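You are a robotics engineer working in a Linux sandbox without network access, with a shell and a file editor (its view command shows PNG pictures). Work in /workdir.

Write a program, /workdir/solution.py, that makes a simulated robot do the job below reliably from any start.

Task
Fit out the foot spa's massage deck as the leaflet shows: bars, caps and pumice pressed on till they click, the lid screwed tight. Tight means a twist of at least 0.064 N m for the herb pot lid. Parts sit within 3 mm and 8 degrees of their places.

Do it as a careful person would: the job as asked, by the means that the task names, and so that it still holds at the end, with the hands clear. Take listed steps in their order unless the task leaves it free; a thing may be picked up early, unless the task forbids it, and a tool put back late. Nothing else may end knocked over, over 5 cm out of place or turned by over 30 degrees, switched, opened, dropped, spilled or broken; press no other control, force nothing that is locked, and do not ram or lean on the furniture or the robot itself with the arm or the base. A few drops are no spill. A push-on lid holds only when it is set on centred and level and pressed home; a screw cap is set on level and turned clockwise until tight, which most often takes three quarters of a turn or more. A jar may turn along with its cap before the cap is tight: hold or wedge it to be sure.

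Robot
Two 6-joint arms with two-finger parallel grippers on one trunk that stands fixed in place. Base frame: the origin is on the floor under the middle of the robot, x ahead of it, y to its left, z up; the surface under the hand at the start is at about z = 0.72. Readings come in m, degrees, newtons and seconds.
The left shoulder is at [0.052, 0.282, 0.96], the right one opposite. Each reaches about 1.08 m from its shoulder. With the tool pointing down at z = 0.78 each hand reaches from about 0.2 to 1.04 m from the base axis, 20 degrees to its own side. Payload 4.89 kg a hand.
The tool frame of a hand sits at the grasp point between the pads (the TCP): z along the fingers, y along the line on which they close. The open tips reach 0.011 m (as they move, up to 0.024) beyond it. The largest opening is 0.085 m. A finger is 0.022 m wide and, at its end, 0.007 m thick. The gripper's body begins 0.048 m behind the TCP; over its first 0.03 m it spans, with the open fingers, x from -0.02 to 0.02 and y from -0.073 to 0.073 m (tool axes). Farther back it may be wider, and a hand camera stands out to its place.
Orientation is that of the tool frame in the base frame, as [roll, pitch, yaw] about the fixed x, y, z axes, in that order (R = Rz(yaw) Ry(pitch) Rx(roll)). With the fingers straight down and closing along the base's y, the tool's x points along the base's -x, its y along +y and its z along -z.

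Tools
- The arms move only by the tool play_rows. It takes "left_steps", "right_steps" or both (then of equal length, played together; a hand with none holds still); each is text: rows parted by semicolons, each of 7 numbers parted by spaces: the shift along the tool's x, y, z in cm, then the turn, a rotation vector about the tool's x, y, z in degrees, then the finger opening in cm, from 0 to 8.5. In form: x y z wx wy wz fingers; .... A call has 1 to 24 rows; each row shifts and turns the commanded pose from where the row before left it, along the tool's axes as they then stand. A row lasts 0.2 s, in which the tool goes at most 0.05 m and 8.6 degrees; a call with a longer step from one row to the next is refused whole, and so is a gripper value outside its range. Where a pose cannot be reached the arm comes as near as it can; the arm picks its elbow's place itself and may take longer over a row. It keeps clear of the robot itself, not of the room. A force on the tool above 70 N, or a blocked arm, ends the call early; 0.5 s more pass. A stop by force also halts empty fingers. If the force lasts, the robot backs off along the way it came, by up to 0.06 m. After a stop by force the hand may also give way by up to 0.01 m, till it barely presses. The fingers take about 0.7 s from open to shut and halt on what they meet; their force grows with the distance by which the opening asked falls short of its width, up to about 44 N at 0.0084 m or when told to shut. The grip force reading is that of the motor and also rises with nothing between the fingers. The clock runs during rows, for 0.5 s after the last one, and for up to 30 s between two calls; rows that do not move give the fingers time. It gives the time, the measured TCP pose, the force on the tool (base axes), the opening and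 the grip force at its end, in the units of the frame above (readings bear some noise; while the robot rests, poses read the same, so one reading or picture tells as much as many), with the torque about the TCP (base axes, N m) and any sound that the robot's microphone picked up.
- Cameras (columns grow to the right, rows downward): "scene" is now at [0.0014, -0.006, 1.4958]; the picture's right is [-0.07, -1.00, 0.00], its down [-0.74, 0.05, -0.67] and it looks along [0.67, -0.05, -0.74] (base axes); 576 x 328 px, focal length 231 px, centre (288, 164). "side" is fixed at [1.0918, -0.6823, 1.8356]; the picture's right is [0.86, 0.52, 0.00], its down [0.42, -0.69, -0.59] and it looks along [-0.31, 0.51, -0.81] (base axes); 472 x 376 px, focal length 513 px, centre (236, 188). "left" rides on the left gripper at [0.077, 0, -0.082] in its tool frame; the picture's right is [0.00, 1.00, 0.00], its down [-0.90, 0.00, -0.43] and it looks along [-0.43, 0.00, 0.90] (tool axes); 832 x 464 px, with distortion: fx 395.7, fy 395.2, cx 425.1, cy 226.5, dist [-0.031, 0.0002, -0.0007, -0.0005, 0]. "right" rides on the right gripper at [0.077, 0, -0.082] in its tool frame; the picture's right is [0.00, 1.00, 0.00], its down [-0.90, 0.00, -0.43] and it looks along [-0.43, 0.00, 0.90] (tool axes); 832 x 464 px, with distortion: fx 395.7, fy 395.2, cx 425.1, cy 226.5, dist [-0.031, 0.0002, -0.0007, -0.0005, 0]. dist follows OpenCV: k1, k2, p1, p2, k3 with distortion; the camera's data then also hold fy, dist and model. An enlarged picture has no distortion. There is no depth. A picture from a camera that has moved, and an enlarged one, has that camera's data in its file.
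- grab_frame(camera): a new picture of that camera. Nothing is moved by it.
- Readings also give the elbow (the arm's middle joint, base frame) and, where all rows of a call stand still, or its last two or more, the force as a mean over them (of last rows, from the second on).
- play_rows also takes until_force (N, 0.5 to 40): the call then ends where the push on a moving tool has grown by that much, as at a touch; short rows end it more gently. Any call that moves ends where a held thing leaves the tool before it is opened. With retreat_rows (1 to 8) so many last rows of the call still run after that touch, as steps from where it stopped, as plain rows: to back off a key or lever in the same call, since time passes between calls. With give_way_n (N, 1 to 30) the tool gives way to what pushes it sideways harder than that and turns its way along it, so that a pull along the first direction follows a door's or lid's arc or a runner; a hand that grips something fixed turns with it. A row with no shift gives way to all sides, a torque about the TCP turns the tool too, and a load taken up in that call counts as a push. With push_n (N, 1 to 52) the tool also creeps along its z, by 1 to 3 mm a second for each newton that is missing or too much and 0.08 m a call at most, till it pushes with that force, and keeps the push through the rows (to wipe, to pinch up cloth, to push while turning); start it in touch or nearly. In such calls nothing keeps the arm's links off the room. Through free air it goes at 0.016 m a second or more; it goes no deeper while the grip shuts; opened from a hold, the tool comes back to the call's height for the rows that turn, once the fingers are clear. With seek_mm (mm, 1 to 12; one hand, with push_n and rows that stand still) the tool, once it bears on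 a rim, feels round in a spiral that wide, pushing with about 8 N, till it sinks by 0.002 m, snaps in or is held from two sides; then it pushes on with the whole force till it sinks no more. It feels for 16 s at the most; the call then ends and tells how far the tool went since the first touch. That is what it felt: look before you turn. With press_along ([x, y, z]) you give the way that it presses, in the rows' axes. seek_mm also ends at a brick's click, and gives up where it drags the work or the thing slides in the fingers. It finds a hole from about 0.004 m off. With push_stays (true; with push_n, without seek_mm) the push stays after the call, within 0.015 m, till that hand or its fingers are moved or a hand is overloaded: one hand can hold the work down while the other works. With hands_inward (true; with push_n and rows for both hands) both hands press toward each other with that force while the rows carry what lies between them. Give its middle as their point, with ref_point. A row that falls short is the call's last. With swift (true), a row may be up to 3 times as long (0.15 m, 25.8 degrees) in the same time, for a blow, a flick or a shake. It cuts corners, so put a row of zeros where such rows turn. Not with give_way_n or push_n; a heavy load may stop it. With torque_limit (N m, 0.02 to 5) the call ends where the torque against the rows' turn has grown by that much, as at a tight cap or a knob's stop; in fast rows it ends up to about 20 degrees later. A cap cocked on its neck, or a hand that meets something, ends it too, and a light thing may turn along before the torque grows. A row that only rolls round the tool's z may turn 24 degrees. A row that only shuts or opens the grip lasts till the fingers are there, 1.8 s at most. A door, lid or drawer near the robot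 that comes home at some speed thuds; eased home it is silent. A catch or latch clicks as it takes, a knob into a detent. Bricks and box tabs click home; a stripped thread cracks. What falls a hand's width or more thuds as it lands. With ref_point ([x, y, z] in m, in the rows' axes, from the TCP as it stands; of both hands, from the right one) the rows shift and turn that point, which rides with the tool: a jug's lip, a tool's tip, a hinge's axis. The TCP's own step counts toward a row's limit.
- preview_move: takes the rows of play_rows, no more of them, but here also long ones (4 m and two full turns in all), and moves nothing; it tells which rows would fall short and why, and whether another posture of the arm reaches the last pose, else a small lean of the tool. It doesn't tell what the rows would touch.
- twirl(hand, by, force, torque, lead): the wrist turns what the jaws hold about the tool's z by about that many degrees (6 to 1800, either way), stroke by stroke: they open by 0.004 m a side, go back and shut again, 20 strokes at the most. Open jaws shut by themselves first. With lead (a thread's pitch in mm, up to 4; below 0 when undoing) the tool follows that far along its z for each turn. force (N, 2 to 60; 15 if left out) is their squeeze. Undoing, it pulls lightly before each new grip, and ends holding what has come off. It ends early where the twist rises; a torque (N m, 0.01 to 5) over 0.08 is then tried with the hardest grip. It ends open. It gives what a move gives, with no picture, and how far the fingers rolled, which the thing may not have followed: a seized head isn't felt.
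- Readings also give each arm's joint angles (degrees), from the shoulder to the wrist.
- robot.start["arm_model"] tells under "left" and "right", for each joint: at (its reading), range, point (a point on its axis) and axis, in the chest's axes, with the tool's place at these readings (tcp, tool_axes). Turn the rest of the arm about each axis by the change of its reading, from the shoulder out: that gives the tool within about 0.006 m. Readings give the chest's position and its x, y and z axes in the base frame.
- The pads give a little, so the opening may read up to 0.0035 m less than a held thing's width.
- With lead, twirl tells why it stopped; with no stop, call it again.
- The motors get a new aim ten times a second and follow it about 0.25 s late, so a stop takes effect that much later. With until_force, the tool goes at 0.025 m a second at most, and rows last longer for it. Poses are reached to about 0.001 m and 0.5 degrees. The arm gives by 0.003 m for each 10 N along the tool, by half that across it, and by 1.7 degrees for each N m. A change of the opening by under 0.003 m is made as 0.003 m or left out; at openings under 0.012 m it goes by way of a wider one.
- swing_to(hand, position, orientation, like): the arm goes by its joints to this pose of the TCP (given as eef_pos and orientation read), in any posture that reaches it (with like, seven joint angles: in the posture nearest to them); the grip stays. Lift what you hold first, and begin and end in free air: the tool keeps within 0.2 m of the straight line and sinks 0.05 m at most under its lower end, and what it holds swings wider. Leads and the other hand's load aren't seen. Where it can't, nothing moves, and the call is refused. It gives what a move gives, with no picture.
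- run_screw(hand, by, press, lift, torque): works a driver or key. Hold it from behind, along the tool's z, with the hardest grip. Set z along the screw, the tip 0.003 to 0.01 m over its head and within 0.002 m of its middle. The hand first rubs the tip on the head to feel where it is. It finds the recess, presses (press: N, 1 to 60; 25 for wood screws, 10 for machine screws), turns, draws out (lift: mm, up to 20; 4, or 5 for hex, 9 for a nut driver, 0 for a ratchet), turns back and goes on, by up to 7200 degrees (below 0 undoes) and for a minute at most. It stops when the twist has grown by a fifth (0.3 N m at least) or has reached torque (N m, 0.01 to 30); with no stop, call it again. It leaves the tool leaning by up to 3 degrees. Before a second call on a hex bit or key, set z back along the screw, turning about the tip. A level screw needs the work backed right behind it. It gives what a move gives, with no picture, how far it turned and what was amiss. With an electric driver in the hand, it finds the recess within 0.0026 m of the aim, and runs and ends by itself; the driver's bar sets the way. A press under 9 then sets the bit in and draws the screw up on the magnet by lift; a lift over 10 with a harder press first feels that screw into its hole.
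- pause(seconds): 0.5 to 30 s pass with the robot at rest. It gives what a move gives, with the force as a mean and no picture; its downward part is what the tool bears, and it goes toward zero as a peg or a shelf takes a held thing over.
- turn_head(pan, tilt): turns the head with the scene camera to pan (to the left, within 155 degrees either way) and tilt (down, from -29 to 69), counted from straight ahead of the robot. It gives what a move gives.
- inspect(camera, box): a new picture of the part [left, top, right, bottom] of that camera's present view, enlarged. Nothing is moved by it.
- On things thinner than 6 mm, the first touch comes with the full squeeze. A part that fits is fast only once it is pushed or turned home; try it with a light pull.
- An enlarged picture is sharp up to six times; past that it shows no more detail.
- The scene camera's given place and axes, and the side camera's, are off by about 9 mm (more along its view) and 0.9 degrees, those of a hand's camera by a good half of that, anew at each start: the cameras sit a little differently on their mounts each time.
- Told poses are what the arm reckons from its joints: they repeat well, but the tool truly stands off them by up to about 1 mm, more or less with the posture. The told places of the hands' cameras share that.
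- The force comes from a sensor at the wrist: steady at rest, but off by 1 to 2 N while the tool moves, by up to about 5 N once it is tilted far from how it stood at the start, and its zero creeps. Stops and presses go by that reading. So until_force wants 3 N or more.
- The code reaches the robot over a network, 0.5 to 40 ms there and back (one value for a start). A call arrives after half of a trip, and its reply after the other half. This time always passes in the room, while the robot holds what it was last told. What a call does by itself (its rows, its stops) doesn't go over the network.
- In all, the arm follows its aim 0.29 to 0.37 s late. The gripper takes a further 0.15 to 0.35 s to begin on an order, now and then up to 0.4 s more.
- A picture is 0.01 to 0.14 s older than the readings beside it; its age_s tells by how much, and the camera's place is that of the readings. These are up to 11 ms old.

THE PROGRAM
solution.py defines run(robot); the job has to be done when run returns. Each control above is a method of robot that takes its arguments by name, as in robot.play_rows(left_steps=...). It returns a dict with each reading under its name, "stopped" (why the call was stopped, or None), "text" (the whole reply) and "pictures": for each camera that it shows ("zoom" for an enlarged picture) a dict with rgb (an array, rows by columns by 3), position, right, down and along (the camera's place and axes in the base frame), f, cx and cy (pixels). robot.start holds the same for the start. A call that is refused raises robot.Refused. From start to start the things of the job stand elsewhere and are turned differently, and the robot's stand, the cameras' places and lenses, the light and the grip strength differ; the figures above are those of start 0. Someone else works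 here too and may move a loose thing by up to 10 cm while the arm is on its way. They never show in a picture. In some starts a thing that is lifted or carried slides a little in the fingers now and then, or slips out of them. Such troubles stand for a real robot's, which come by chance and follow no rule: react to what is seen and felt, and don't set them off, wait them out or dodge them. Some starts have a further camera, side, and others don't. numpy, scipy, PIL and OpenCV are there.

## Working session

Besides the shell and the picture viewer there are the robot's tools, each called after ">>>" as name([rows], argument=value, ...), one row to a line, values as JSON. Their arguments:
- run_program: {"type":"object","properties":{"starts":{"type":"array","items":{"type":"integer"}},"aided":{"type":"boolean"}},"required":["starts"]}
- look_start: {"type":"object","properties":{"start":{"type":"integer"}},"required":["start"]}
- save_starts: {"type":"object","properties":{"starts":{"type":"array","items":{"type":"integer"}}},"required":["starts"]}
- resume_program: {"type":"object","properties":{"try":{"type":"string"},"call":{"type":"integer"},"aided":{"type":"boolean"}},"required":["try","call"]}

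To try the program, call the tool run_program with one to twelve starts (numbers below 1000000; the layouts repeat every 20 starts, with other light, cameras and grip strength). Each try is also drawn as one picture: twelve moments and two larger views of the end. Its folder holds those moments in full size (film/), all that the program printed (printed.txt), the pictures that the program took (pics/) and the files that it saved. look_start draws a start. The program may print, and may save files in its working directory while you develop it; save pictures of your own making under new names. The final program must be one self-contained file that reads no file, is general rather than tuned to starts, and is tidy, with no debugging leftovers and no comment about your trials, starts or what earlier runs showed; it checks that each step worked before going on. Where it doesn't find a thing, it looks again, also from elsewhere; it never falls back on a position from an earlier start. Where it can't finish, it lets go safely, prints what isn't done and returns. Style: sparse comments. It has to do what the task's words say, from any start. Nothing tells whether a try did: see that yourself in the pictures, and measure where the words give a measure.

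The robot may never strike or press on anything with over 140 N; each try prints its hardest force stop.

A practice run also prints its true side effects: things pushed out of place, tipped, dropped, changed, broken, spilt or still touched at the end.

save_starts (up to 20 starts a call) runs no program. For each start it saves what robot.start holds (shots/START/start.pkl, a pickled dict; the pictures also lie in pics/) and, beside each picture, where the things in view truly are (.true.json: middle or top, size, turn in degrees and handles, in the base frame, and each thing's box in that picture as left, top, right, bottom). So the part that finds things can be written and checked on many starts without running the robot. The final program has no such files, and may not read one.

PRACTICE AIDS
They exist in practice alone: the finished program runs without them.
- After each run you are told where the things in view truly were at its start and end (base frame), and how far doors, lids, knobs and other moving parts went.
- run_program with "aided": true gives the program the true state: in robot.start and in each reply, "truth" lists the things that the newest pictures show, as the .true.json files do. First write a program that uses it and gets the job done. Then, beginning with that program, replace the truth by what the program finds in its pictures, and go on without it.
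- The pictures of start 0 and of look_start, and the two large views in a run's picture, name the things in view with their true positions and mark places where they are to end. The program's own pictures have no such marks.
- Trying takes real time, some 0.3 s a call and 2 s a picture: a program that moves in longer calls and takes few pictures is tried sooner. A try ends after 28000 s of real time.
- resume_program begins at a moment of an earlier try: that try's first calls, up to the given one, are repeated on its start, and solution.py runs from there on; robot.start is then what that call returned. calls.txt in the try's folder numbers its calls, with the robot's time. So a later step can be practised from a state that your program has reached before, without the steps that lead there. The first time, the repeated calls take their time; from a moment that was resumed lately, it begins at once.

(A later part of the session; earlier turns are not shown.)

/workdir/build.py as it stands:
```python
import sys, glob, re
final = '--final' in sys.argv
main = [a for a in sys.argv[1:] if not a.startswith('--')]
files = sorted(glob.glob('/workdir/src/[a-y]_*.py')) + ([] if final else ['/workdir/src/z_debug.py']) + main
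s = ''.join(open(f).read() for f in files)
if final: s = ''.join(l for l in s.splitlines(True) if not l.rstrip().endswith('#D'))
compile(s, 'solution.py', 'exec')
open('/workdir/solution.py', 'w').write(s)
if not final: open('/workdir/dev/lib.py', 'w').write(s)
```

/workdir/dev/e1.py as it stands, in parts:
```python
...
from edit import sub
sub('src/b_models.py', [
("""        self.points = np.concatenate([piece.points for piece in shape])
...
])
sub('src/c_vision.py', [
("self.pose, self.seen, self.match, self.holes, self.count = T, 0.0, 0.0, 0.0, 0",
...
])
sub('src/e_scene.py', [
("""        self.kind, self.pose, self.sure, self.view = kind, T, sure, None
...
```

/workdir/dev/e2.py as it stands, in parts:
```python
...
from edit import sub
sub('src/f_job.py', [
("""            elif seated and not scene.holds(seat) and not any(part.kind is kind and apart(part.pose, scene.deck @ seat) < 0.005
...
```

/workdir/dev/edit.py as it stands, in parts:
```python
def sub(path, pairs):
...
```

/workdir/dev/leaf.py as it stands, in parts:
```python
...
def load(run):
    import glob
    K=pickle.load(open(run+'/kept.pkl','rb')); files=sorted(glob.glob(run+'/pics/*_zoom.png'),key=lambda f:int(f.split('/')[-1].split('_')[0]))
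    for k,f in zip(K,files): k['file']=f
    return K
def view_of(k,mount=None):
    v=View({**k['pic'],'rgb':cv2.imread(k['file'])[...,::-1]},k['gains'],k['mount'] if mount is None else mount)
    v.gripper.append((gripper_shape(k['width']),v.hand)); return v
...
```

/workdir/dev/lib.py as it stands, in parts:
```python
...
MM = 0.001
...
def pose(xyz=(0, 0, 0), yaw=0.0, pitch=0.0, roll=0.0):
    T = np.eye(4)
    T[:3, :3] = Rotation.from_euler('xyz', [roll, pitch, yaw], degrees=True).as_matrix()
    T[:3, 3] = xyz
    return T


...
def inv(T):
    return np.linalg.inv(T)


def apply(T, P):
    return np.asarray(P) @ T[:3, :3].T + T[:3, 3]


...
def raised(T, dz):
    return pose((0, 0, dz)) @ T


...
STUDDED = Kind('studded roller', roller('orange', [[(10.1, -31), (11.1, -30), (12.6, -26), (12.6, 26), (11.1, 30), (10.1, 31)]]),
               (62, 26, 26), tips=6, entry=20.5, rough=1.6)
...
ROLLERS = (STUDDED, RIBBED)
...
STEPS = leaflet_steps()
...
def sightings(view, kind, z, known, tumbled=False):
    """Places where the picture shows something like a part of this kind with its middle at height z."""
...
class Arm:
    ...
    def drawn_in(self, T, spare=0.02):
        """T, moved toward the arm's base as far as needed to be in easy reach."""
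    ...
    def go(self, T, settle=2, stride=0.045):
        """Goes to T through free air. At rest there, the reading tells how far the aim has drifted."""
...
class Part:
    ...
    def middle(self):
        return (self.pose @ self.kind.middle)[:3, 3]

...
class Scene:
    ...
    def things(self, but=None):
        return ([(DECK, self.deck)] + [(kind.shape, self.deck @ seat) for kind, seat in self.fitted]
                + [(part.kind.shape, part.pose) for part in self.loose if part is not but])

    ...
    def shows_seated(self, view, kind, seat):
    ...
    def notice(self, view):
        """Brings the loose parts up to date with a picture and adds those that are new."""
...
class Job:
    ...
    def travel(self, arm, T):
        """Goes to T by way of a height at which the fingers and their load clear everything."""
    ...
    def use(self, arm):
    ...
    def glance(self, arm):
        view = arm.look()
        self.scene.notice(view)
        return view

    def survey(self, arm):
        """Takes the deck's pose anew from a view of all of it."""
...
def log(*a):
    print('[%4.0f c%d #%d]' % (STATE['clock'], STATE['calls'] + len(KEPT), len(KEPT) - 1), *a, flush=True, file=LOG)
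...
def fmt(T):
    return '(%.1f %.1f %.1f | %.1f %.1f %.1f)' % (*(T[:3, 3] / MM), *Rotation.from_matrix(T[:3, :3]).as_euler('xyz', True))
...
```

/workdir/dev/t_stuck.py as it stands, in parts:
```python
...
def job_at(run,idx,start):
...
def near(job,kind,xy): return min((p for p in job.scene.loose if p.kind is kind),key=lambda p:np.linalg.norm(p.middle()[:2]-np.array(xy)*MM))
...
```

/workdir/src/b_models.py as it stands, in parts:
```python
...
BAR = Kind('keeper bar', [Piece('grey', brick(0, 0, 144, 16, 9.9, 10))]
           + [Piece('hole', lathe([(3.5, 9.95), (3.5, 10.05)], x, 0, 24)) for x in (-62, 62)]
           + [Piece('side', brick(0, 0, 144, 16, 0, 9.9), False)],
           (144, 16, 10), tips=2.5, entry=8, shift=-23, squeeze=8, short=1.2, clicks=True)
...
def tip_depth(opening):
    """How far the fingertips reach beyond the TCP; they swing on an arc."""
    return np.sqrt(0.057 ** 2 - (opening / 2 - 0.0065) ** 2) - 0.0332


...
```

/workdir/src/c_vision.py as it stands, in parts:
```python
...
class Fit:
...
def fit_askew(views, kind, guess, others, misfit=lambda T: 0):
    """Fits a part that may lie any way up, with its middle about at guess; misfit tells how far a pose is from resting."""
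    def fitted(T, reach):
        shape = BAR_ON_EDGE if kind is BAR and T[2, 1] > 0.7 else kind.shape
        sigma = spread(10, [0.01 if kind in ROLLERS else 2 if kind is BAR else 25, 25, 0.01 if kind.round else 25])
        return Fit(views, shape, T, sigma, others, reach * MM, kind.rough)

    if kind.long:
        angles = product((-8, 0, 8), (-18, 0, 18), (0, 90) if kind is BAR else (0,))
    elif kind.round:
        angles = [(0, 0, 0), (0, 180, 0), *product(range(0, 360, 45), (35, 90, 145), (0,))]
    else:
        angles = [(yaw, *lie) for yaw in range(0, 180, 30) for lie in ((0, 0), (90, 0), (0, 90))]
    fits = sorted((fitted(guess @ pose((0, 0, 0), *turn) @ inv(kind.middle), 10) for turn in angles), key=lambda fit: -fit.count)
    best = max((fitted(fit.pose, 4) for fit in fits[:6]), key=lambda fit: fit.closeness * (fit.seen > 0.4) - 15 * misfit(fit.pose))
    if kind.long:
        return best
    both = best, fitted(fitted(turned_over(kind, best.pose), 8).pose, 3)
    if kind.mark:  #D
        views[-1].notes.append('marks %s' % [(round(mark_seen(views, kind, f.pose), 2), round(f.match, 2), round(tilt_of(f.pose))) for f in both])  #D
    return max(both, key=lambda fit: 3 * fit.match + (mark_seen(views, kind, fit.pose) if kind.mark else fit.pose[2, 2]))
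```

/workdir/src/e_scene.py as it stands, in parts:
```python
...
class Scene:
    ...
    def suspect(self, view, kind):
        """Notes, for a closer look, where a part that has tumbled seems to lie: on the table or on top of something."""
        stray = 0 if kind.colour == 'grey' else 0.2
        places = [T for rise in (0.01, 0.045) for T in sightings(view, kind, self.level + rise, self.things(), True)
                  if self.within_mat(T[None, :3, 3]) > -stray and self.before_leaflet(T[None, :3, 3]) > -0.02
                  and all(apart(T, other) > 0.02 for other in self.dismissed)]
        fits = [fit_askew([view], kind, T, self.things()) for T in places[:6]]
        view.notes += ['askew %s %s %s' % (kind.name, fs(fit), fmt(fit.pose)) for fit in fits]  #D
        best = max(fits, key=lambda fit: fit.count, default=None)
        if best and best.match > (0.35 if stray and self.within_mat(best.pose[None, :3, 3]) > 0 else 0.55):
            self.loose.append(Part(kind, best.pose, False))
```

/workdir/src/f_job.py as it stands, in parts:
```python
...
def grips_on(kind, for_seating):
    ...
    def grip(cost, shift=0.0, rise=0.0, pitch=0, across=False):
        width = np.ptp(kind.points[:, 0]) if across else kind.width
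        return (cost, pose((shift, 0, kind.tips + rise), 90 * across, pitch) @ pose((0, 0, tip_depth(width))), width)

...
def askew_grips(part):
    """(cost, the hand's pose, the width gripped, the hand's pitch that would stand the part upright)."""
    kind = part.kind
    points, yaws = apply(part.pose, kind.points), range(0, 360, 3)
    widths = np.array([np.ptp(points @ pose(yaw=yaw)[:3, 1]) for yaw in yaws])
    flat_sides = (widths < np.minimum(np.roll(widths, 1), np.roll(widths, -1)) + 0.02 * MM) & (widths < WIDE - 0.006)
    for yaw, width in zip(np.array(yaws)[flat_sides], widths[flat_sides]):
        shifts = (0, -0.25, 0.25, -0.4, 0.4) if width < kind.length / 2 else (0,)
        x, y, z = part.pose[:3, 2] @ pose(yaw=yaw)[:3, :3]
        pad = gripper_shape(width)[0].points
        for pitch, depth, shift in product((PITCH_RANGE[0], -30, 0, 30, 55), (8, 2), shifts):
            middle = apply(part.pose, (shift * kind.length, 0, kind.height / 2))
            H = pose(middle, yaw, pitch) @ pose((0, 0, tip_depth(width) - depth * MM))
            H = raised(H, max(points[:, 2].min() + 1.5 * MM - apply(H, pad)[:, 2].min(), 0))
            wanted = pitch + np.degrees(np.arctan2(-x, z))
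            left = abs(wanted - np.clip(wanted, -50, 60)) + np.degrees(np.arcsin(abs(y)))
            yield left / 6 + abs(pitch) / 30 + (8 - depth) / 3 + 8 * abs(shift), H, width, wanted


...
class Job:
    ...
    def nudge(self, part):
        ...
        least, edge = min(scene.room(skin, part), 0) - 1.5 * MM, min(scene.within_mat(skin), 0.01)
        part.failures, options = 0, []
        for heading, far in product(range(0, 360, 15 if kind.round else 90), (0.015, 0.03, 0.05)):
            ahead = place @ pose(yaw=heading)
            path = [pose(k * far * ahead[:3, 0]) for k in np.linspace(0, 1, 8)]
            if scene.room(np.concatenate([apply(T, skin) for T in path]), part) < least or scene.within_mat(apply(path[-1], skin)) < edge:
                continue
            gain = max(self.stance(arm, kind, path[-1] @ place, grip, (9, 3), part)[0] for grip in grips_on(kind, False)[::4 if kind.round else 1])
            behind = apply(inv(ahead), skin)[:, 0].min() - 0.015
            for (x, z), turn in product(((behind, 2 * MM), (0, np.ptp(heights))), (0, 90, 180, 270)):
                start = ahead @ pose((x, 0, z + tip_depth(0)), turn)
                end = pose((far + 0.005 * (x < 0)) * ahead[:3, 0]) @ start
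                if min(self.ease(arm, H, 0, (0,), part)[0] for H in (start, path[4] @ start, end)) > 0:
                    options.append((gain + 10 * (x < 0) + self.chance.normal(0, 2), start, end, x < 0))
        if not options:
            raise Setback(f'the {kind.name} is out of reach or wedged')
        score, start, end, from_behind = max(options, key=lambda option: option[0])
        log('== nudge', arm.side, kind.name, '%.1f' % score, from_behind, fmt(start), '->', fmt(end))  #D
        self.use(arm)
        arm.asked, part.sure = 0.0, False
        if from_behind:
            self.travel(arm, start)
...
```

View /workdir/pics/m1.png

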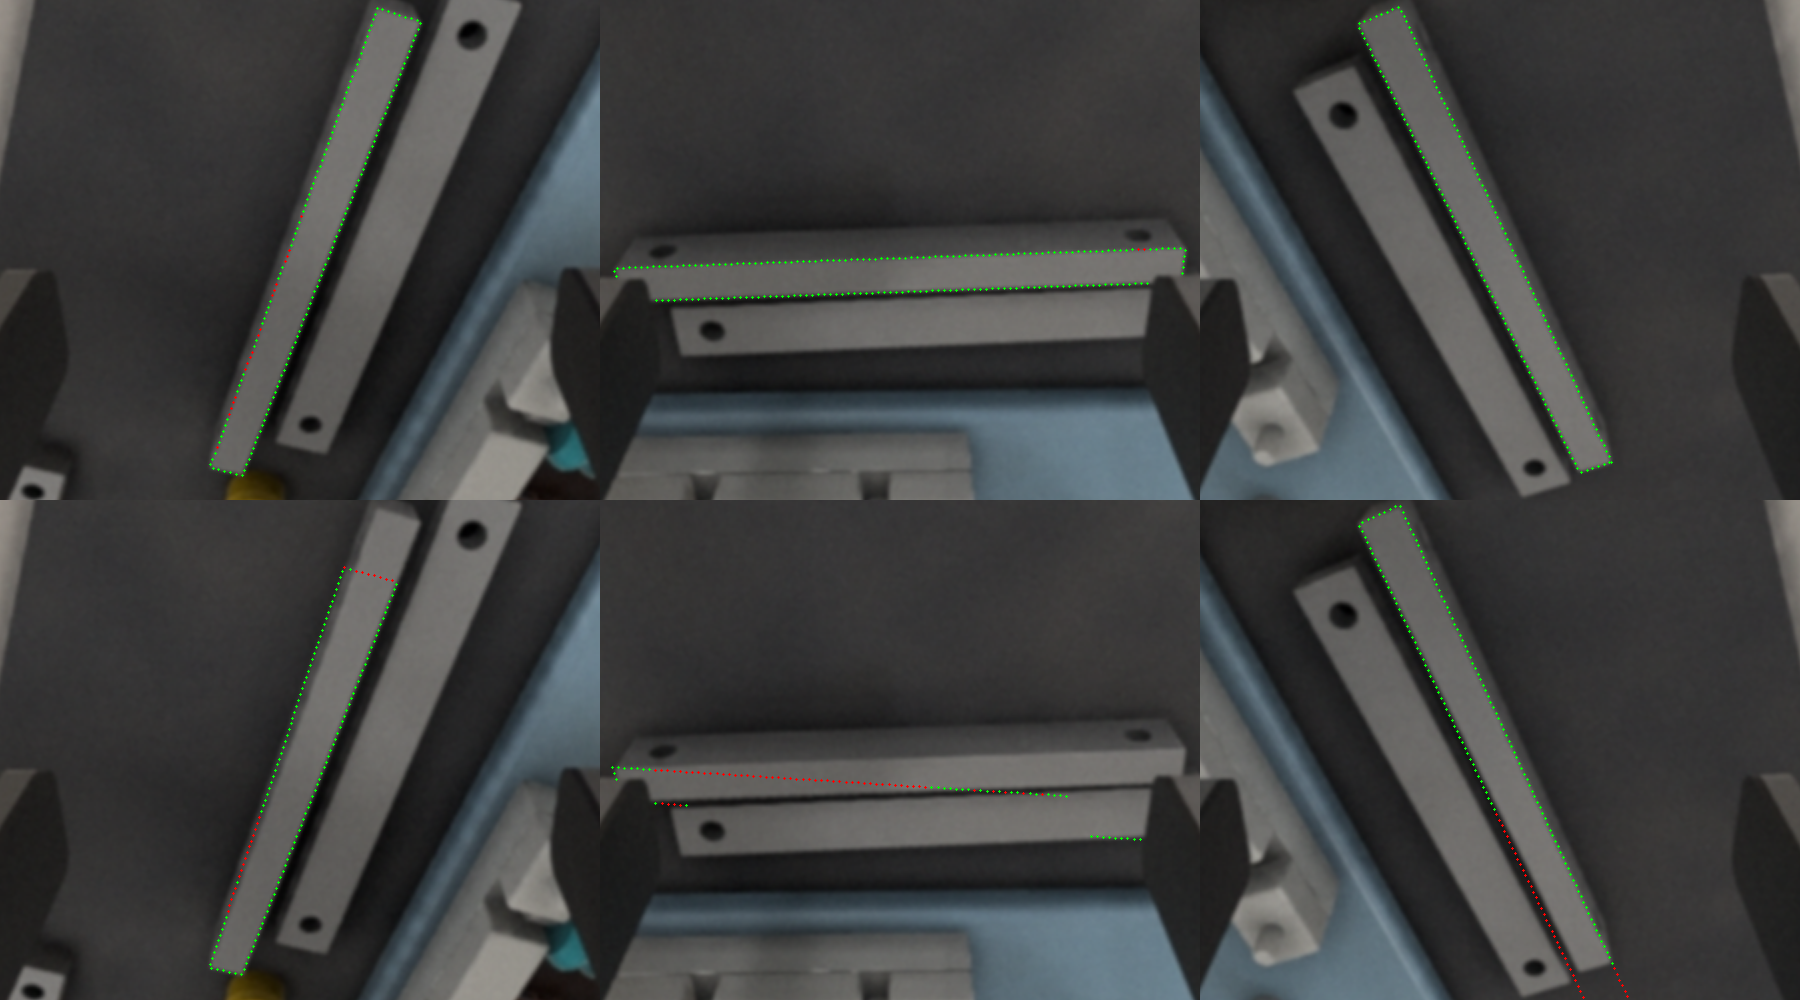

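```bash
cd /workdir && cat > dev/e3.py <<'EOF'
import sys; sys.path.insert(0,'dev')
from edit import sub
sub('src/c_vision.py', [
("""    fits = sorted((fitted(guess @ pose((0, 0, 0), *turn) @ inv(kind.middle), 10) for turn in angles), key=lambda fit: -fit.count)
""", """    starts = ((0, 10), (-0.007, 4)) if kind is BAR else ((0, 10),)   # a bar is sighted by its top face
    fits = [fitted(guess @ pose((0, 0, z), *turn) @ inv(kind.middle), reach) for turn, (z, reach) in product(angles, starts)]
    fits.sort(key=lambda fit: -fit.count)
"""),
])
sub('src/e_scene.py', [
("""        if best and best.match > (0.35 if""", """        if best and best.seen > 0.6 * (not stray) and best.match > (0.35 if"""),
])
sub('src/f_job.py', [
("""            behind = apply(inv(ahead), skin)[:, 0].min() - 0.015
            for (x, z), turn in product(((behind, 2 * MM), (0, np.ptp(heights))), (0, 90, 180, 270)):
                start = ahead @ pose((x, 0, z + tip_depth(0)), turn)
""", """            behind = apply(inv(ahead), skin)[:, 0].min() - 0.015
            touches = [(behind, 0, 2 * MM)] + [(0, y * MM, np.ptp(heights)) for y in (0, -5, 5)]
            for (x, y, z), turn in product(touches, (0, 90, 180, 270)):
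                start = ahead @ pose((x, y, z + tip_depth(0)), turn)
"""),
("options.append((gain + 10 * (x < 0) + self", "options.append((gain + 10 * (x < 0) - abs(y) / MM / 2 + self"),
("    for yaw, width in zip(np.array(yaws)[flat_sides], widths[flat_sides]):\n", "    for yaw, width in zip(np.array(yaws)[flat_sides], widths[flat_sides]):\n"),
("""    width = np.ptp(kind.points[:, 0]) if across""", """    width = np.ptp(kind.points[:, 0]) if across"""),
])
sub('src/b_models.py', [
("(opening / 2 - 0.0065) ** 2)", "(min(opening, 0.085) / 2 - 0.0065) ** 2)"),
])
EOF
python3 dev/e3.py && python3 build.py && python3 dev/t_stuck.py 2>&1 | sed -n '12,45p'
```

```text
    0.6s
3
m0.74 s0.83 r0.09 (572.6 17.1 751.5 | 0.1 87.1 177.7) 87 0.5 1.6s
m0.71 s0.82 r0.06 (572.4 17.0 751.5 | -0.1 87.3 177.9) 87 0.6 1.7s
m0.78 s0.82 r0.08 (572.7 17.0 751.4 | 0.1 87.5 177.6) 88 0.6 1.8s
m0.73 s0.81 r0.11 (572.4 17.2 751.6 | -0.2 87.5 177.5) 88 0.4 1.6s
    == nudge right disc cap 9.4 False (568.2 19.8 784.1 | 0.0 0.0 57.5) -> (576.3 32.5 784.1 | 0.0 0.0 57.5)
    5.1s
    == nudge right disc cap 9.4 False (568.2 19.8 784.1 | 0.0 0.0 147.5) -> (595.0 62.0 784.1 | 0.0 0.0 147.5)
    5.1s
    == nudge right disc cap 10.7 False (568.2 19.8 784.1 | 0.0 0.0 147.5) -> (576.3 32.5 784.1 | 0.0 0.0 147.5)
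    4.8s
4
(501.0 -97.3 743.9 | 0.0 0.0 90.0) m0.96 s0.98 r0.05 (501.7 -96.1 736.4 | 88.6 0.1 91.4) 89 0.9 2.7s
(500.1 -95.8 743.5 | 0.0 0.0 90.0) m0.99 s0.95 r0.06 (502.0 -96.3 735.9 | 88.6 0.2 91.3) 89 1.6 2.6s
(500.3 -95.3 743.8 | 0.0 0.0 90.0) m0.99 s0.95 r0.08 (501.5 -96.0 736.4 | 89.0 0.1 91.4) 89 0.9 2.7s
(499.9 -95.8 745.2 | 0.0 0.0 90.0) m0.96 s0.97 r0.06 (501.8 -96.2 736.2 | 88.5 0.1 91.4) 89 1.1 2.7s
    == nudge left keeper bar 16.9 False (501.8 -96.2 767.9 | 0.0 0.0 91.4) -> (451.8 -97.4 767.9 | 0.0 0.0 91.4)
    3.9s
    == nudge left keeper bar 15.3 False (501.8 -96.2 767.9 | 0.0 0.0 91.4) -> (471.8 -96.9 767.9 | 0.0 0.0 91.4)
    3.6s
    == nudge left keeper bar 15.8 False (501.8 -96.2 767.9 | 0.0 0.0 91.4) -> (451.8 -97.4 767.9 | 0.0 0.0 91.4)
    3.9s
    == nudge left keeper bar 15.9 False (501.8 -96.2 767.9 | 0.0 0.0 -88.6) -> (471.8 -96.9 767.9 | 0.0 0.0 -88.6)
    2.0s
7
61
   askew keeper bar m0.95 s1.00 r0.05 (604.8 -26.4 768.9 | -0.0 1.0 90.0)
   askew keeper bar m0.66 s0.63 r0.05 (624.2 -164.2 741.3 | 83.7 18.3 -25.4)
   askew keeper bar m0.26 s0.87 r0.04 (733.9 -183.3 733.2 | 86.6 -5.4 172.8)
   askew keeper bar m0.42 s0.84 r0.21 (609.1 -143.7 740.6 | -2.1 -26.5 93.7)
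   askew keeper bar m0.90 s0.74 r0.01 (483.6 79.8 800.2 | 96.3 0.2 90.2)
   askew keeper bar m0.46 s1.00 r0.05 (633.9 -122.2 765.8 | 90.6 -3.7 4.7)
   ['(604.8 -26.4 768.9 | -0.0 1.0 90.0)']
```

```bash
cd /workdir && python3 - <<'EOF'
import pickle, numpy as np
st=pickle.load(open('shots/1/start.pkl','rb'))
m={s:{k:np.array(v).tolist() for k,v in st['arm_model'][s].items()} for s in ('left','right')}
open('dev/p_resume.py','w').write('''

MODEL = %r
_run = run
def run(robot):
    r = robot.pause(seconds=0.5)
    robot.start = {**r, 'arm_model': MODEL}
    _run(robot)
_fit_out = Job.fit_out
def fit_out(self):
    for arm in self.arms: arm.go(raised(arm.aim, max(0.95 - arm.aim[2, 3], 0)))
    for arm in self.arms: self.use(arm)
    scene = self.scene; scene.loose = []
    view = self.survey(self.busy)
    last = 0
    for i, step in enumerate(STEPS[:5]):
        if any(scene.shows_seated(view, k, s) for k, s in step): last = i
    scene.fitted = [e for step in STEPS[:last] for e in step]
    scene.fitted += [(k, s) for k, s in STEPS[last] if scene.shows_seated(view, k, s)]
    self.step = STEPS[last]; scene.upset = {k for k, _ in self.step}
    del STEPS[last + 1:]
    log('RESUME', last, len(scene.fitted))
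    scene.notice(view)
    for y in (-0.16, 0.16):
        self.travel(self.busy, self.busy.drawn_in(scene.mat @ pose((-0.12, y, 0.24)))); self.glance(self.busy)
    _fit_out(self)
Job.fit_out = fit_out
''' % m)
EOF
python3 build.py dev/p_resume.py; sed -n '95,99p' runs/015_start2/calls.txt | cut -c1-150; sed -n '176,179p' runs/015_start1/calls.txt | cut -c1-150; sed -n '176,180p' runs/015_start4/calls.txt | cut -c1-150; grep -n "examine disc cap" runs/015_start3/log.txt | head -3 | cut -c1-150
```

```text
95 202.4 s play_rows
96 202.4 s inspect
97 206.4 s play_rows
98 206.4 s inspect
99 212.3 s play_rows
176 343.7 s inspect
177 347.2 s play_rows
178 347.2 s inspect
179 351.5 s play_rows
176 345.2 s play_rows
177 345.2 s inspect
178 349.3 s play_rows
179 349.3 s inspect
180 356.8 s play_rows
213:[ 784 c414 #113] examine disc cap (456.2 -179.8 735.7 | 0.0 0.0 0.0) (456.2 -179.6 734.4 | 0.0 0.0 0.0) m1.00 s1.00 r0.08 (456.3 -179.6 735.5 | -0
237:[ 864 c458 #124] examine disc cap (579.4 21.4 735.2 | 0.0 0.0 0.0) (573.5 19.2 753.9 | 0.0 0.0 0.0) m0.72 s0.83 r0.13 (572.4 17.0 751.7 | 0.7 85.9
241:[ 886 c469 #129] examine disc cap (572.4 17.0 751.7 | 0.0 0.0 0.0) (573.7 19.0 755.7 | 0.0 0.0 0.0) m0.75 s0.81 r0.37 (575.3 17.4 752.9 | 19.6 70.
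```

>>> resume_program(try="015_start2", call=76)

```text
start 2: the program ran to its end; ended at 616 s after 201 calls; force stops 0; side effects: none; picture: runs/018_start2/film.png
truly, at the start (base frame, m): ribbed roller middle [0.815, 0.105, 0.741], turned -90.0 degrees; studded roller middle [0.825, -0.015, 0.741], turned -94.0 degrees; ribbed roller middle [0.815, 0.045, 0.741], turned -90.0 degrees; ribbed roller middle [0.705, 0.045, 0.741], turned -90.0 degrees; studded roller middle [0.705, 0.105, 0.741], turned -90.0 degrees; ribbed roller middle [0.705, -0.015, 0.741], turned -90.0 degrees; heel disc middle [0.598, 0.079, 0.734], turned 110.0 degrees; toe pad middle [0.676, -0.416, 0.736], turned 88.0 degrees; heel disc middle [0.585, 0.005, 0.734], turned -89.0 degrees; toe pad middle [0.766, -0.541, 0.736], turned -155.0 degrees; herb basket middle [0.834, -0.437, 0.743], turned 93.0 degrees; pressed herb block middle [0.654, -0.48, 0.74], turned 85.0 degrees; keeper bar middle [0.605, -0.135, 0.733], turned -89.0 degrees; keeper bar middle [0.552, -0.135, 0.733], turned -89.0 degrees; keeper bar middle [0.552, -0.315, 0.733], turned -89.0 degrees; disc cap middle [0.639, -0.03, 0.735], turned -100.0 degrees
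truly, at the end (base frame, m): ribbed roller middle [0.705, -0.154, 0.759], turned -90.0 degrees; studded roller middle [0.785, -0.201, 0.759], turned -90.0 degrees; ribbed roller middle [0.786, -0.155, 0.759], turned -90.0 degrees; ribbed roller middle [0.705, -0.246, 0.759], turned -90.0 degrees; studded roller middle [0.705, -0.2, 0.759], turned 90.0 degrees; ribbed roller middle [0.784, -0.246, 0.759], turned -90.0 degrees; heel disc middle [0.598, 0.079, 0.734], turned 110.0 degrees; toe pad middle [0.676, -0.416, 0.736], turned 88.0 degrees; heel disc middle [0.585, 0.005, 0.734], turned -89.0 degrees; toe pad middle [0.766, -0.541, 0.736], turned -154.0 degrees; herb basket middle [0.834, -0.437, 0.743], turned 93.0 degrees; pressed herb block middle [0.654, -0.48, 0.74], turned 85.0 degrees; keeper bar middle [0.605, -0.135, 0.733], turned -89.0 degrees; keeper bar middle [0.552, -0.135, 0.733], turned -89.0 degrees; keeper bar middle [0.552, -0.315, 0.733], turned -89.0 degrees; disc cap middle [0.639, -0.03, 0.735], turned -100.0 degrees
The deck is fitted out.
```

```bash
cd /workdir; grep -E "RESUME|SETBACK|examine|== |REVIEW|left the tool|nudged|put " runs/018_start2/log.txt | cut -c1-210
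```

```text
[ 227 c24 #8] RESUME 0 1
[ 251 c34 #13] examine studded roller (690.8 17.9 741.2 | 0.0 0.0 0.0) (692.1 17.1 743.3 | 0.0 0.0 0.0) m0.99 s0.82 r0.19 (691.0 18.2 741.4 | 1.5 0.4 1.5) tilt 2 misfit 1.4
[ 267 c41 #16] examine ribbed roller (705.1 -17.0 741.2 | 0.0 0.0 0.0) (707.0 -17.9 742.2 | 0.0 0.0 0.0) m0.88 s1.00 r0.14 (705.4 -16.5 741.0 | 0.0 0.2 1.4) tilt 0 misfit 0.6
[ 284 c48 #19] examine ribbed roller (806.1 8.6 741.2 | 0.0 0.0 0.0) (807.8 10.1 742.0 | 0.0 0.0 0.0) m0.96 s0.90 r0.17 (806.9 9.7 741.3 | -1.5 0.2 1.2) tilt 1 misfit 2.7
[ 301 c55 #22] SETBACK the studded roller is not where it was
[ 323 c66 #27] examine ribbed roller (703.6 41.3 744.3 | 0.0 0.0 0.0) (706.4 45.9 742.7 | 0.0 0.0 0.0) m0.97 s0.89 r0.15 (705.3 45.5 741.2 | 1.3 0.2 -0.2) tilt 1 misfit 0.4
[ 340 c73 #30] examine studded roller (823.3 -16.7 741.2 | 0.0 0.0 0.0) (824.8 -17.6 744.0 | 0.0 0.0 0.0) m0.99 s0.90 r0.44 (824.7 -16.5 741.0 | 0.1 0.3 -0.4) tilt 0 misfit 0.2
[ 340 c73 #30] == shift right ribbed roller 10.0 (704.9 -16.7 728.2 | 0.0 0.0 1.5) (0.0 0.0 20.0 | 0.0 0.0 90.0) -> (595.1 -280.7 728.2 | 0.0 0.0 -90.0)
[ 380 c88 #33]   put (595.1 -280.7 748.2 | 0.0 0.0 0.0) at 0.9 F[ 0.4 -0.2 -0.3] T[0.04 0.   0.02] w76.6 g22
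[ 383 c90 #33] == right ribbed roller (595.1 -280.7 727.3 | 0.0 0.0 -90.0) -> (40.0 -46.0 18.2 | 0.0 0.0 0.0) 0
[ 425 c108 #37] == shift right ribbed roller 10.0 (806.5 10.0 728.4 | 0.0 0.0 1.3) (0.0 0.0 20.0 | 0.0 0.0 90.0) -> (595.1 -280.7 728.4 | 0.0 0.0 -90.0)
[ 452 c118 #39]   put (595.1 -280.7 748.4 | 0.0 0.0 0.0) at -0.7 F[ 0.2 -0.8  0. ] T[ 0.11 -0.05  0.03] w76.6 g22
[ 455 c120 #39] == right studded roller (824.3 -16.8 728.4 | 0.0 0.0 0.1) -> (40.0 0.0 18.2 | 0.0 0.0 0.0) 0
[ 486 c137 #43] == right ribbed roller (594.4 -280.7 729.0 | 0.0 0.0 -90.0) -> (40.0 46.0 18.2 | 0.0 0.0 0.0) 0
[ 525 c154 #47] == shift right studded roller 10.0 (690.4 18.3 728.4 | 0.0 0.0 1.6) (0.0 0.0 20.0 | 0.0 0.0 90.0) -> (806.5 10.2 728.4 | 0.0 0.0 -178.6)
[ 549 c164 #49]   put (806.5 10.2 748.4 | 0.0 0.0 -88.6) at 0.2 F[ 0.5 -1.1  0.2] T[0.18 0.04 0.01] w76.6 g22
[ 552 c166 #49] == right studded roller (806.5 10.7 728.3 | 0.0 0.0 -178.6) -> (-40.0 0.0 18.2 | 0.0 0.0 0.0) 0
[ 583 c183 #53] == right ribbed roller (704.7 46.1 728.4 | 0.0 0.0 -0.1) -> (-40.0 -46.0 18.2 | 0.0 0.0 0.0) 0
```

>>> resume_program(try="015_start4", call=179)

```text
start 4: the program ran to its end; ended at 430 s after 30 calls; force stops 0; side effects: none; picture: runs/019_start4/film.png
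truly, at the start (base frame, m): ribbed roller middle [0.715, 0.155, 0.741], turned -90.0 degrees; studded roller middle [0.715, 0.035, 0.741], turned -90.0 degrees; ribbed roller middle [0.715, 0.095, 0.741], turned -90.0 degrees; ribbed roller middle [0.605, 0.095, 0.741], turned -90.0 degrees; studded roller middle [0.605, 0.155, 0.741], turned -90.0 degrees; ribbed roller middle [0.605, 0.035, 0.741], turned -90.0 degrees; heel disc middle [0.465, 0.135, 0.734], turned -27.0 degrees; toe pad middle [0.746, -0.381, 0.736], turned 82.0 degrees; heel disc middle [0.519, 0.046, 0.734], turned 157.0 degrees; toe pad middle [0.759, -0.458, 0.736], turned -116.0 degrees; herb basket middle [0.635, -0.385, 0.743], turned -86.0 degrees; pressed herb block middle [0.468, -0.39, 0.74], turned -117.0 degrees; keeper bar middle [0.505, -0.085, 0.733], turned -89.0 degrees; keeper bar middle [0.452, -0.085, 0.733], turned -89.0 degrees; keeper bar middle [0.452, -0.265, 0.733], turned -89.0 degrees; disc cap middle [0.519, -0.19, 0.735], turned 178.0 degrees
truly, at the end (base frame, m): ribbed roller middle [0.685, -0.196, 0.759], turned -90.0 degrees; studded roller middle [0.605, -0.15, 0.759], turned -90.0 degrees; ribbed roller middle [0.686, -0.104, 0.759], turned -90.0 degrees; ribbed roller middle [0.606, -0.196, 0.759], turned -90.0 degrees; studded roller middle [0.685, -0.15, 0.759], turned -90.0 degrees; ribbed roller middle [0.605, -0.104, 0.759], turned -90.0 degrees; heel disc middle [0.465, 0.135, 0.734], turned -27.0 degrees; toe pad middle [0.746, -0.381, 0.736], turned 82.0 degrees; heel disc middle [0.519, 0.046, 0.734], turned 157.0 degrees; toe pad middle [0.759, -0.458, 0.736], turned -116.0 degrees; herb basket middle [0.635, -0.385, 0.743], turned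 -86.0 degrees; pressed herb block middle [0.468, -0.39, 0.74], turned -117.0 degrees; keeper bar middle [0.521, -0.086, 0.733], turned -88.0 degrees; keeper bar middle [0.502, -0.096, 0.736], turned -89.0 degrees; keeper bar middle [0.452, -0.265, 0.733], turned -89.0 degrees; disc cap middle [0.519, -0.19, 0.735], turned 178.0 degrees
The deck is fitted out.
```

```bash
cd /workdir; grep -E "RESUME|SETBACK|examine|== |REVIEW|left the tool|nudged|put |press" runs/019_start4/log.txt | cut -c1-210
```

```text
[ 415 c24 #8] RESUME 0 6
```

```bash
cd /workdir && sed -i 's/^    scene.fitted = \[e for step in STEPS\[:last\] for e in step\]/    last += all(scene.shows_seated(view, k, s) for k, s in STEPS[last])\n&/; s/^    del STEPS\[last + 1:\]/&\n    if last == 1: del STEPS[1][2:]/' dev/p_resume.py && python3 build.py dev/p_resume.py && cat > dev/t_tri.py <<'EOF'
import sys; sys.path.insert(0,'dev')
from t_stuck import *
job,K=job_at('runs/018_start2',20,2); p=near(job,STUDDED,(823,-17)); print([ (q.kind.name,fmt(q.pose)) for q in job.scene.loose if q.kind in ROLLERS]); print(fmt(p.pose))
for i in (20,21,22):
    v=view_of(K[i]); print([fmt(T) for T in sightings(v,STUDDED,p.middle()[2],job.scene.things(p),True)], fmt(v.hand))
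EOF
python3 dev/t_tri.py; python3 dev/show.py 018_start2 20 21 22 -s 0.6 -c 3
```

```text
[('studded roller', '(691.0 18.2 728.2 | 0.0 0.0 1.5)'), ('ribbed roller', '(705.4 -16.5 728.2 | 0.0 0.0 1.4)'), ('ribbed roller', '(806.9 9.7 728.2 | 0.0 0.0 1.2)'), ('studded roller', '(810.1 -9.2 714.0 | 5.7 40.7 32.8)'), ('ribbed roller', '(702.9 41.1 731.3 | -0.8 3.1 3.0)'), ('studded roller', '(823.3 -16.7 728.2 | 0.0 0.0 -1.0)')]
(823.3 -16.7 728.2 | 0.0 0.0 -1.0)
['(914.5 61.2 741.2 | 0.0 0.0 45.0)', '(784.5 -0.8 741.2 | 0.0 0.0 45.0)'] (807.7 22.0 810.5 | -0.1 -0.1 -69.8)
['(752.6 -119.4 741.2 | 0.0 0.0 75.0)', '(834.6 -1.4 741.2 | 0.0 0.0 75.0)'] (788.1 -5.6 810.5 | 0.1 -0.1 -0.0)
['(834.3 0.3 741.2 | 0.0 0.0 75.0)'] (807.9 -34.5 810.1 | 0.2 0.1 70.1)
```

View /workdir/pics/m1.png

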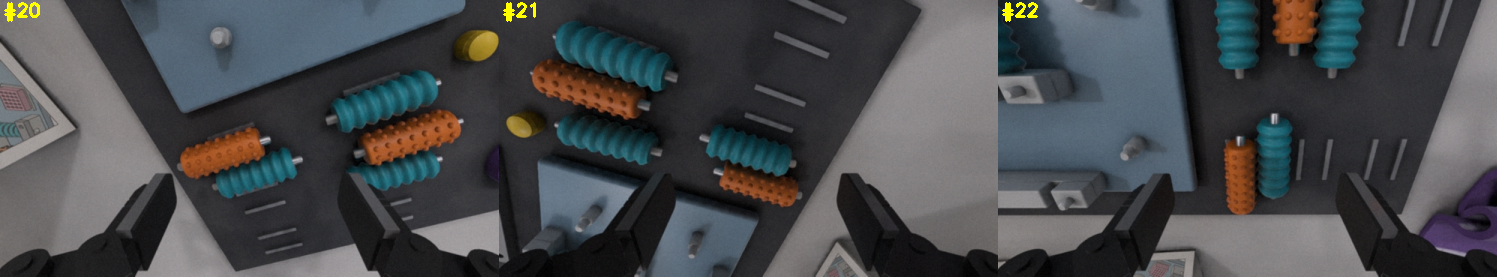

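>>> resume_program(try="015_start4", call=179)

```text
start 4: the program ran to its end; ended at 877 s after 214 calls; force stops 0; side effects: none; picture: runs/020_start4/film.png
truly, at the start (base frame, m): ribbed roller middle [0.715, 0.155, 0.741], turned -90.0 degrees; studded roller middle [0.715, 0.035, 0.741], turned -90.0 degrees; ribbed roller middle [0.715, 0.095, 0.741], turned -90.0 degrees; ribbed roller middle [0.605, 0.095, 0.741], turned -90.0 degrees; studded roller middle [0.605, 0.155, 0.741], turned -90.0 degrees; ribbed roller middle [0.605, 0.035, 0.741], turned -90.0 degrees; heel disc middle [0.465, 0.135, 0.734], turned -27.0 degrees; toe pad middle [0.746, -0.381, 0.736], turned 82.0 degrees; heel disc middle [0.519, 0.046, 0.734], turned 157.0 degrees; toe pad middle [0.759, -0.458, 0.736], turned -116.0 degrees; herb basket middle [0.635, -0.385, 0.743], turned -86.0 degrees; pressed herb block middle [0.468, -0.39, 0.74], turned -117.0 degrees; keeper bar middle [0.505, -0.085, 0.733], turned -89.0 degrees; keeper bar middle [0.452, -0.085, 0.733], turned -89.0 degrees; keeper bar middle [0.452, -0.265, 0.733], turned -89.0 degrees; disc cap middle [0.519, -0.19, 0.735], turned 178.0 degrees
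truly, at the end (base frame, m): ribbed roller middle [0.685, -0.196, 0.759], turned -90.0 degrees; studded roller middle [0.605, -0.15, 0.759], turned -90.0 degrees; ribbed roller middle [0.686, -0.104, 0.759], turned -90.0 degrees; ribbed roller middle [0.606, -0.196, 0.759], turned -90.0 degrees; studded roller middle [0.685, -0.15, 0.759], turned -90.0 degrees; ribbed roller middle [0.605, -0.104, 0.759], turned -90.0 degrees; heel disc middle [0.465, 0.135, 0.734], turned -27.0 degrees; toe pad middle [0.746, -0.381, 0.736], turned 82.0 degrees; heel disc middle [0.519, 0.046, 0.734], turned 157.0 degrees; toe pad middle [0.759, -0.458, 0.736], turned -116.0 degrees; herb basket middle [0.635, -0.385, 0.743], turned -86.0 degrees; pressed herb block middle [0.468, -0.39, 0.74], turned -117.0 degrees; keeper bar middle [0.645, -0.15, 0.772], turned 90.0 degrees; keeper bar middle [0.489, -0.097, 0.733], turned -89.0 degrees; keeper bar middle [0.725, -0.15, 0.772], turned -90.0 degrees; disc cap middle [0.519, -0.192, 0.735], turned 177.0 degrees
The deck is fitted out.
```

```bash
cd /workdir; grep -E "RESUME|SETBACK|examine|== |REVIEW|left the tool|nudged|put |press" runs/020_start4/log.txt | cut -c1-210
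```

```text
[ 414 c23 #8] RESUME 1 6
[ 438 c33 #13] examine keeper bar (451.1 -264.9 734.1 | 0.0 0.0 0.0) (451.2 -266.0 738.9 | 0.0 0.0 90.0) m0.99 s0.98 r0.10 (451.5 -264.8 733.3 | -0.3 -0.1 90.9) tilt 0 misfit 1.0
[ 457 c40 #16] examine keeper bar (520.0 -86.4 734.1 | 0.0 0.0 0.0) (517.4 -89.7 735.9 | 0.0 0.0 84.0) m1.00 s0.98 r0.12 (520.7 -86.0 733.1 | -0.5 -0.1 92.1) tilt 0 misfit 1.1
[ 457 c40 #16] == left keeper bar (451.5 -264.8 729.1 | 0.0 0.0 90.9) -> (80.0 0.0 38.6 | 0.0 0.0 90.0) 0
[ 498 c60 #19]   press 30 -0.1
[ 504 c63 #20] == left keeper bar (520.7 -86.0 729.1 | 0.0 0.0 92.1) -> (0.0 0.0 38.6 | 0.0 0.0 90.0) 0
[ 514 c67 #21] SETBACK a finger met something at the keeper bar
[ 524 c72 #23] == left keeper bar (520.4 -86.3 729.1 | 0.0 0.0 92.1) -> (0.0 0.0 38.6 | 0.0 0.0 90.0) 0
[ 535 c76 #24] SETBACK a finger met something at the keeper bar
[ 544 c81 #26] == nudge left keeper bar 22.9 True (517.1 0.5 754.5 | 0.0 0.0 92.1) -> (517.8 -19.5 754.5 | 0.0 0.0 92.1)
[ 558 c84 #26]   nudged (517.5 -20.0 754.3 | 0.1 -0.2 92.4) F[ 0.4 -0.3  0.1] T[0.08 0.08 0.01] w0.0 g21
[ 576 c93 #29] examine keeper bar (520.5 -100.8 734.1 | 0.0 0.0 0.0) (521.7 -102.7 737.8 | 0.0 0.0 90.0) m1.00 s0.99 r0.10 (521.4 -102.9 733.7 | -0.2 0.1 92.4) tilt 0 misfit 0.7
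[ 576 c93 #29] == left keeper bar (521.4 -102.9 729.1 | 0.0 0.0 92.4) -> (0.0 0.0 38.6 | 0.0 0.0 90.0) 0
[ 592 c98 #30] SETBACK a finger met something at the keeper bar
[ 602 c103 #32] == left keeper bar (521.3 -103.0 729.1 | 0.0 0.0 92.5) -> (0.0 0.0 38.6 | 0.0 0.0 90.0) 0
[ 614 c107 #33] SETBACK a finger met something at the keeper bar
[ 623 c112 #35] == nudge left keeper bar 16.1 False (521.4 -103.0 762.6 | 0.0 0.0 2.5) -> (519.3 -53.0 762.6 | 0.0 0.0 2.5)
[ 638 c116 #35]   nudged (519.5 -54.2 761.9 | -0.1 0.1 2.7) F[-0.3 -4.   4.5] T[0.1  0.05 0.  ] w0.0 g26
[ 653 c124 #38] examine keeper bar (520.1 -68.8 734.1 | 0.0 0.0 0.0) (520.4 -92.1 739.8 | 0.0 0.0 90.0) m1.00 s0.97 r0.08 (521.8 -93.3 733.5 | -0.6 -0.0 92.5) tilt 1 misfit 0.7
[ 653 c124 #38] == left keeper bar (521.8 -93.3 729.1 | 0.0 0.0 92.5) -> (0.0 0.0 38.6 | 0.0 0.0 90.0) 0
[ 669 c129 #39] SETBACK a finger met something at the keeper bar
[ 679 c134 #41] == left keeper bar (521.5 -93.4 729.1 | 0.0 0.0 92.4) -> (0.0 0.0 38.6 | 0.0 0.0 90.0) 0
[ 691 c138 #42] SETBACK a finger met something at the keeper bar
[ 700 c143 #44] == nudge left keeper bar 20.3 True (517.7 -6.8 754.6 | 0.0 0.0 92.4) -> (518.5 -26.7 754.6 | 0.0 0.0 92.4)
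[ 713 c146 #44]   nudged (518.6 -27.5 755.2 | -0.0 0.1 92.1) F[ 0.6 -0.1 -0.3] T[ 0.03  0.11 -0.01] w0.0 g25
[ 732 c155 #47] examine keeper bar (522.0 -108.2 734.1 | 0.0 0.0 0.0) (522.8 -111.5 737.7 | 0.0 0.0 90.0) m1.00 s0.98 r0.05 (522.5 -110.2 733.4 | -0.6 -0.0 92.3) tilt 1 misfit 0.8
[ 732 c155 #47] == left keeper bar (522.5 -110.2 729.1 | 0.0 0.0 92.3) -> (0.0 0.0 38.6 | 0.0 0.0 90.0) 0
[ 748 c160 #48] SETBACK a finger met something at the keeper bar
[ 757 c165 #50] == left keeper bar (522.0 -110.3 729.1 | 0.0 0.0 92.3) -> (0.0 0.0 38.6 | 0.0 0.0 90.0) 0
[ 768 c169 #51] SETBACK a finger met something at the keeper bar
[ 778 c174 #53] == nudge left keeper bar 16.2 False (522.1 -110.3 762.6 | 0.0 0.0 92.3) -> (507.2 -110.9 762.6 | 0.0 0.0 92.3)
[ 792 c177 #53]   nudged (506.2 -111.6 760.9 | 0.1 0.0 92.2) F[-0.3 -0.7  2.9] T[0.15 0.14 0.02] w0.0 g26
[ 811 c186 #56] examine keeper bar (511.0 -111.2 734.1 | 0.0 0.0 0.0) (521.8 -110.0 738.2 | 0.0 0.0 90.0) m1.00 s0.96 r0.07 (522.5 -110.3 733.6 | -0.7 -0.0 92.4) tilt 1 misfit 0.7
[ 811 c186 #56] == left keeper bar (522.5 -110.3 729.1 | 0.0 0.0 92.4) -> (0.0 0.0 38.6 | 0.0 0.0 90.0) 0
[ 864 c208 #59]   press 30 -0.3
```

```bash
cd /workdir && sed -i 's/^    if last == 1: del STEPS\[1\]\[2:\]/    self.install = lambda *a: scene.fitted.extend(STEPS[last])/' dev/p_resume.py && python3 build.py dev/p_resume.py
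```

```text
(no output)
```

>>> resume_program(try="015_start4", call=179)

```text
start 4: the program ran to its end; ended at 495 s after 56 calls; force stops 0; side effects: none; picture: runs/021_start4/film.png
truly, at the start (base frame, m): ribbed roller middle [0.715, 0.155, 0.741], turned -90.0 degrees; studded roller middle [0.715, 0.035, 0.741], turned -90.0 degrees; ribbed roller middle [0.715, 0.095, 0.741], turned -90.0 degrees; ribbed roller middle [0.605, 0.095, 0.741], turned -90.0 degrees; studded roller middle [0.605, 0.155, 0.741], turned -90.0 degrees; ribbed roller middle [0.605, 0.035, 0.741], turned -90.0 degrees; heel disc middle [0.465, 0.135, 0.734], turned -27.0 degrees; toe pad middle [0.746, -0.381, 0.736], turned 82.0 degrees; heel disc middle [0.519, 0.046, 0.734], turned 157.0 degrees; toe pad middle [0.759, -0.458, 0.736], turned -116.0 degrees; herb basket middle [0.635, -0.385, 0.743], turned -86.0 degrees; pressed herb block middle [0.468, -0.39, 0.74], turned -117.0 degrees; keeper bar middle [0.505, -0.085, 0.733], turned -89.0 degrees; keeper bar middle [0.452, -0.085, 0.733], turned -89.0 degrees; keeper bar middle [0.452, -0.265, 0.733], turned -89.0 degrees; disc cap middle [0.519, -0.19, 0.735], turned 178.0 degrees
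truly, at the end (base frame, m): ribbed roller middle [0.685, -0.196, 0.759], turned -90.0 degrees; studded roller middle [0.605, -0.15, 0.759], turned -90.0 degrees; ribbed roller middle [0.686, -0.104, 0.759], turned -90.0 degrees; ribbed roller middle [0.606, -0.196, 0.759], turned -90.0 degrees; studded roller middle [0.685, -0.15, 0.759], turned -90.0 degrees; ribbed roller middle [0.605, -0.104, 0.759], turned -90.0 degrees; heel disc middle [0.465, 0.135, 0.734], turned -27.0 degrees; toe pad middle [0.746, -0.381, 0.736], turned 82.0 degrees; heel disc middle [0.519, 0.046, 0.734], turned 157.0 degrees; toe pad middle [0.759, -0.458, 0.736], turned -116.0 degrees; herb basket middle [0.635, -0.385, 0.743], turned -86.0 degrees; pressed herb block middle [0.468, -0.39, 0.74], turned -117.0 degrees; keeper bar middle [0.521, -0.086, 0.733], turned -88.0 degrees; keeper bar middle [0.502, -0.096, 0.736], turned -89.0 degrees; keeper bar middle [0.452, -0.265, 0.733], turned -89.0 degrees; disc cap middle [0.519, -0.19, 0.735], turned 178.0 degrees
The deck is fitted out.
```

```bash
cd /workdir; grep -E "RESUME|SETBACK|examine|== |REVIEW|left the tool|nudged|put |press|grip" runs/021_start4/log.txt | cut -c1-210
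```

```text
[ 414 c23 #8] RESUME 1 6
[ 447 c36 #14] SETBACK the keeper bar is not where it was
[ 469 c47 #19] examine keeper bar (451.1 -264.8 733.4 | 0.0 0.0 0.0) (451.4 -267.1 738.2 | 0.0 0.0 90.0) m0.99 s1.00 r0.04 (451.7 -264.9 732.7 | 0.3 0.0 90.7) tilt 0 misfit 0.8
[ 488 c54 #22] examine keeper bar (520.2 -86.6 733.4 | 0.0 0.0 0.0) (518.5 -90.5 737.0 | 0.0 0.0 84.0) m1.00 s1.00 r0.08 (520.9 -86.2 732.7 | 0.8 0.0 92.0) tilt 1 misfit 0.9
```

```bash
cd /workdir && python3 dev/show.py 021_start4 8 9 10 12 13 14 15 16 21 -s 0.7 -c 3 -v | grep -E "^[0-9]|askew" | cut -c1-120
```

```text
8
  askew keeper bar m0.55 s1.00 r0.03 (769.8 -150.5 776.6 | 80.0 -25.0 111.6)
9
10
12
13
14
15
16
21
```

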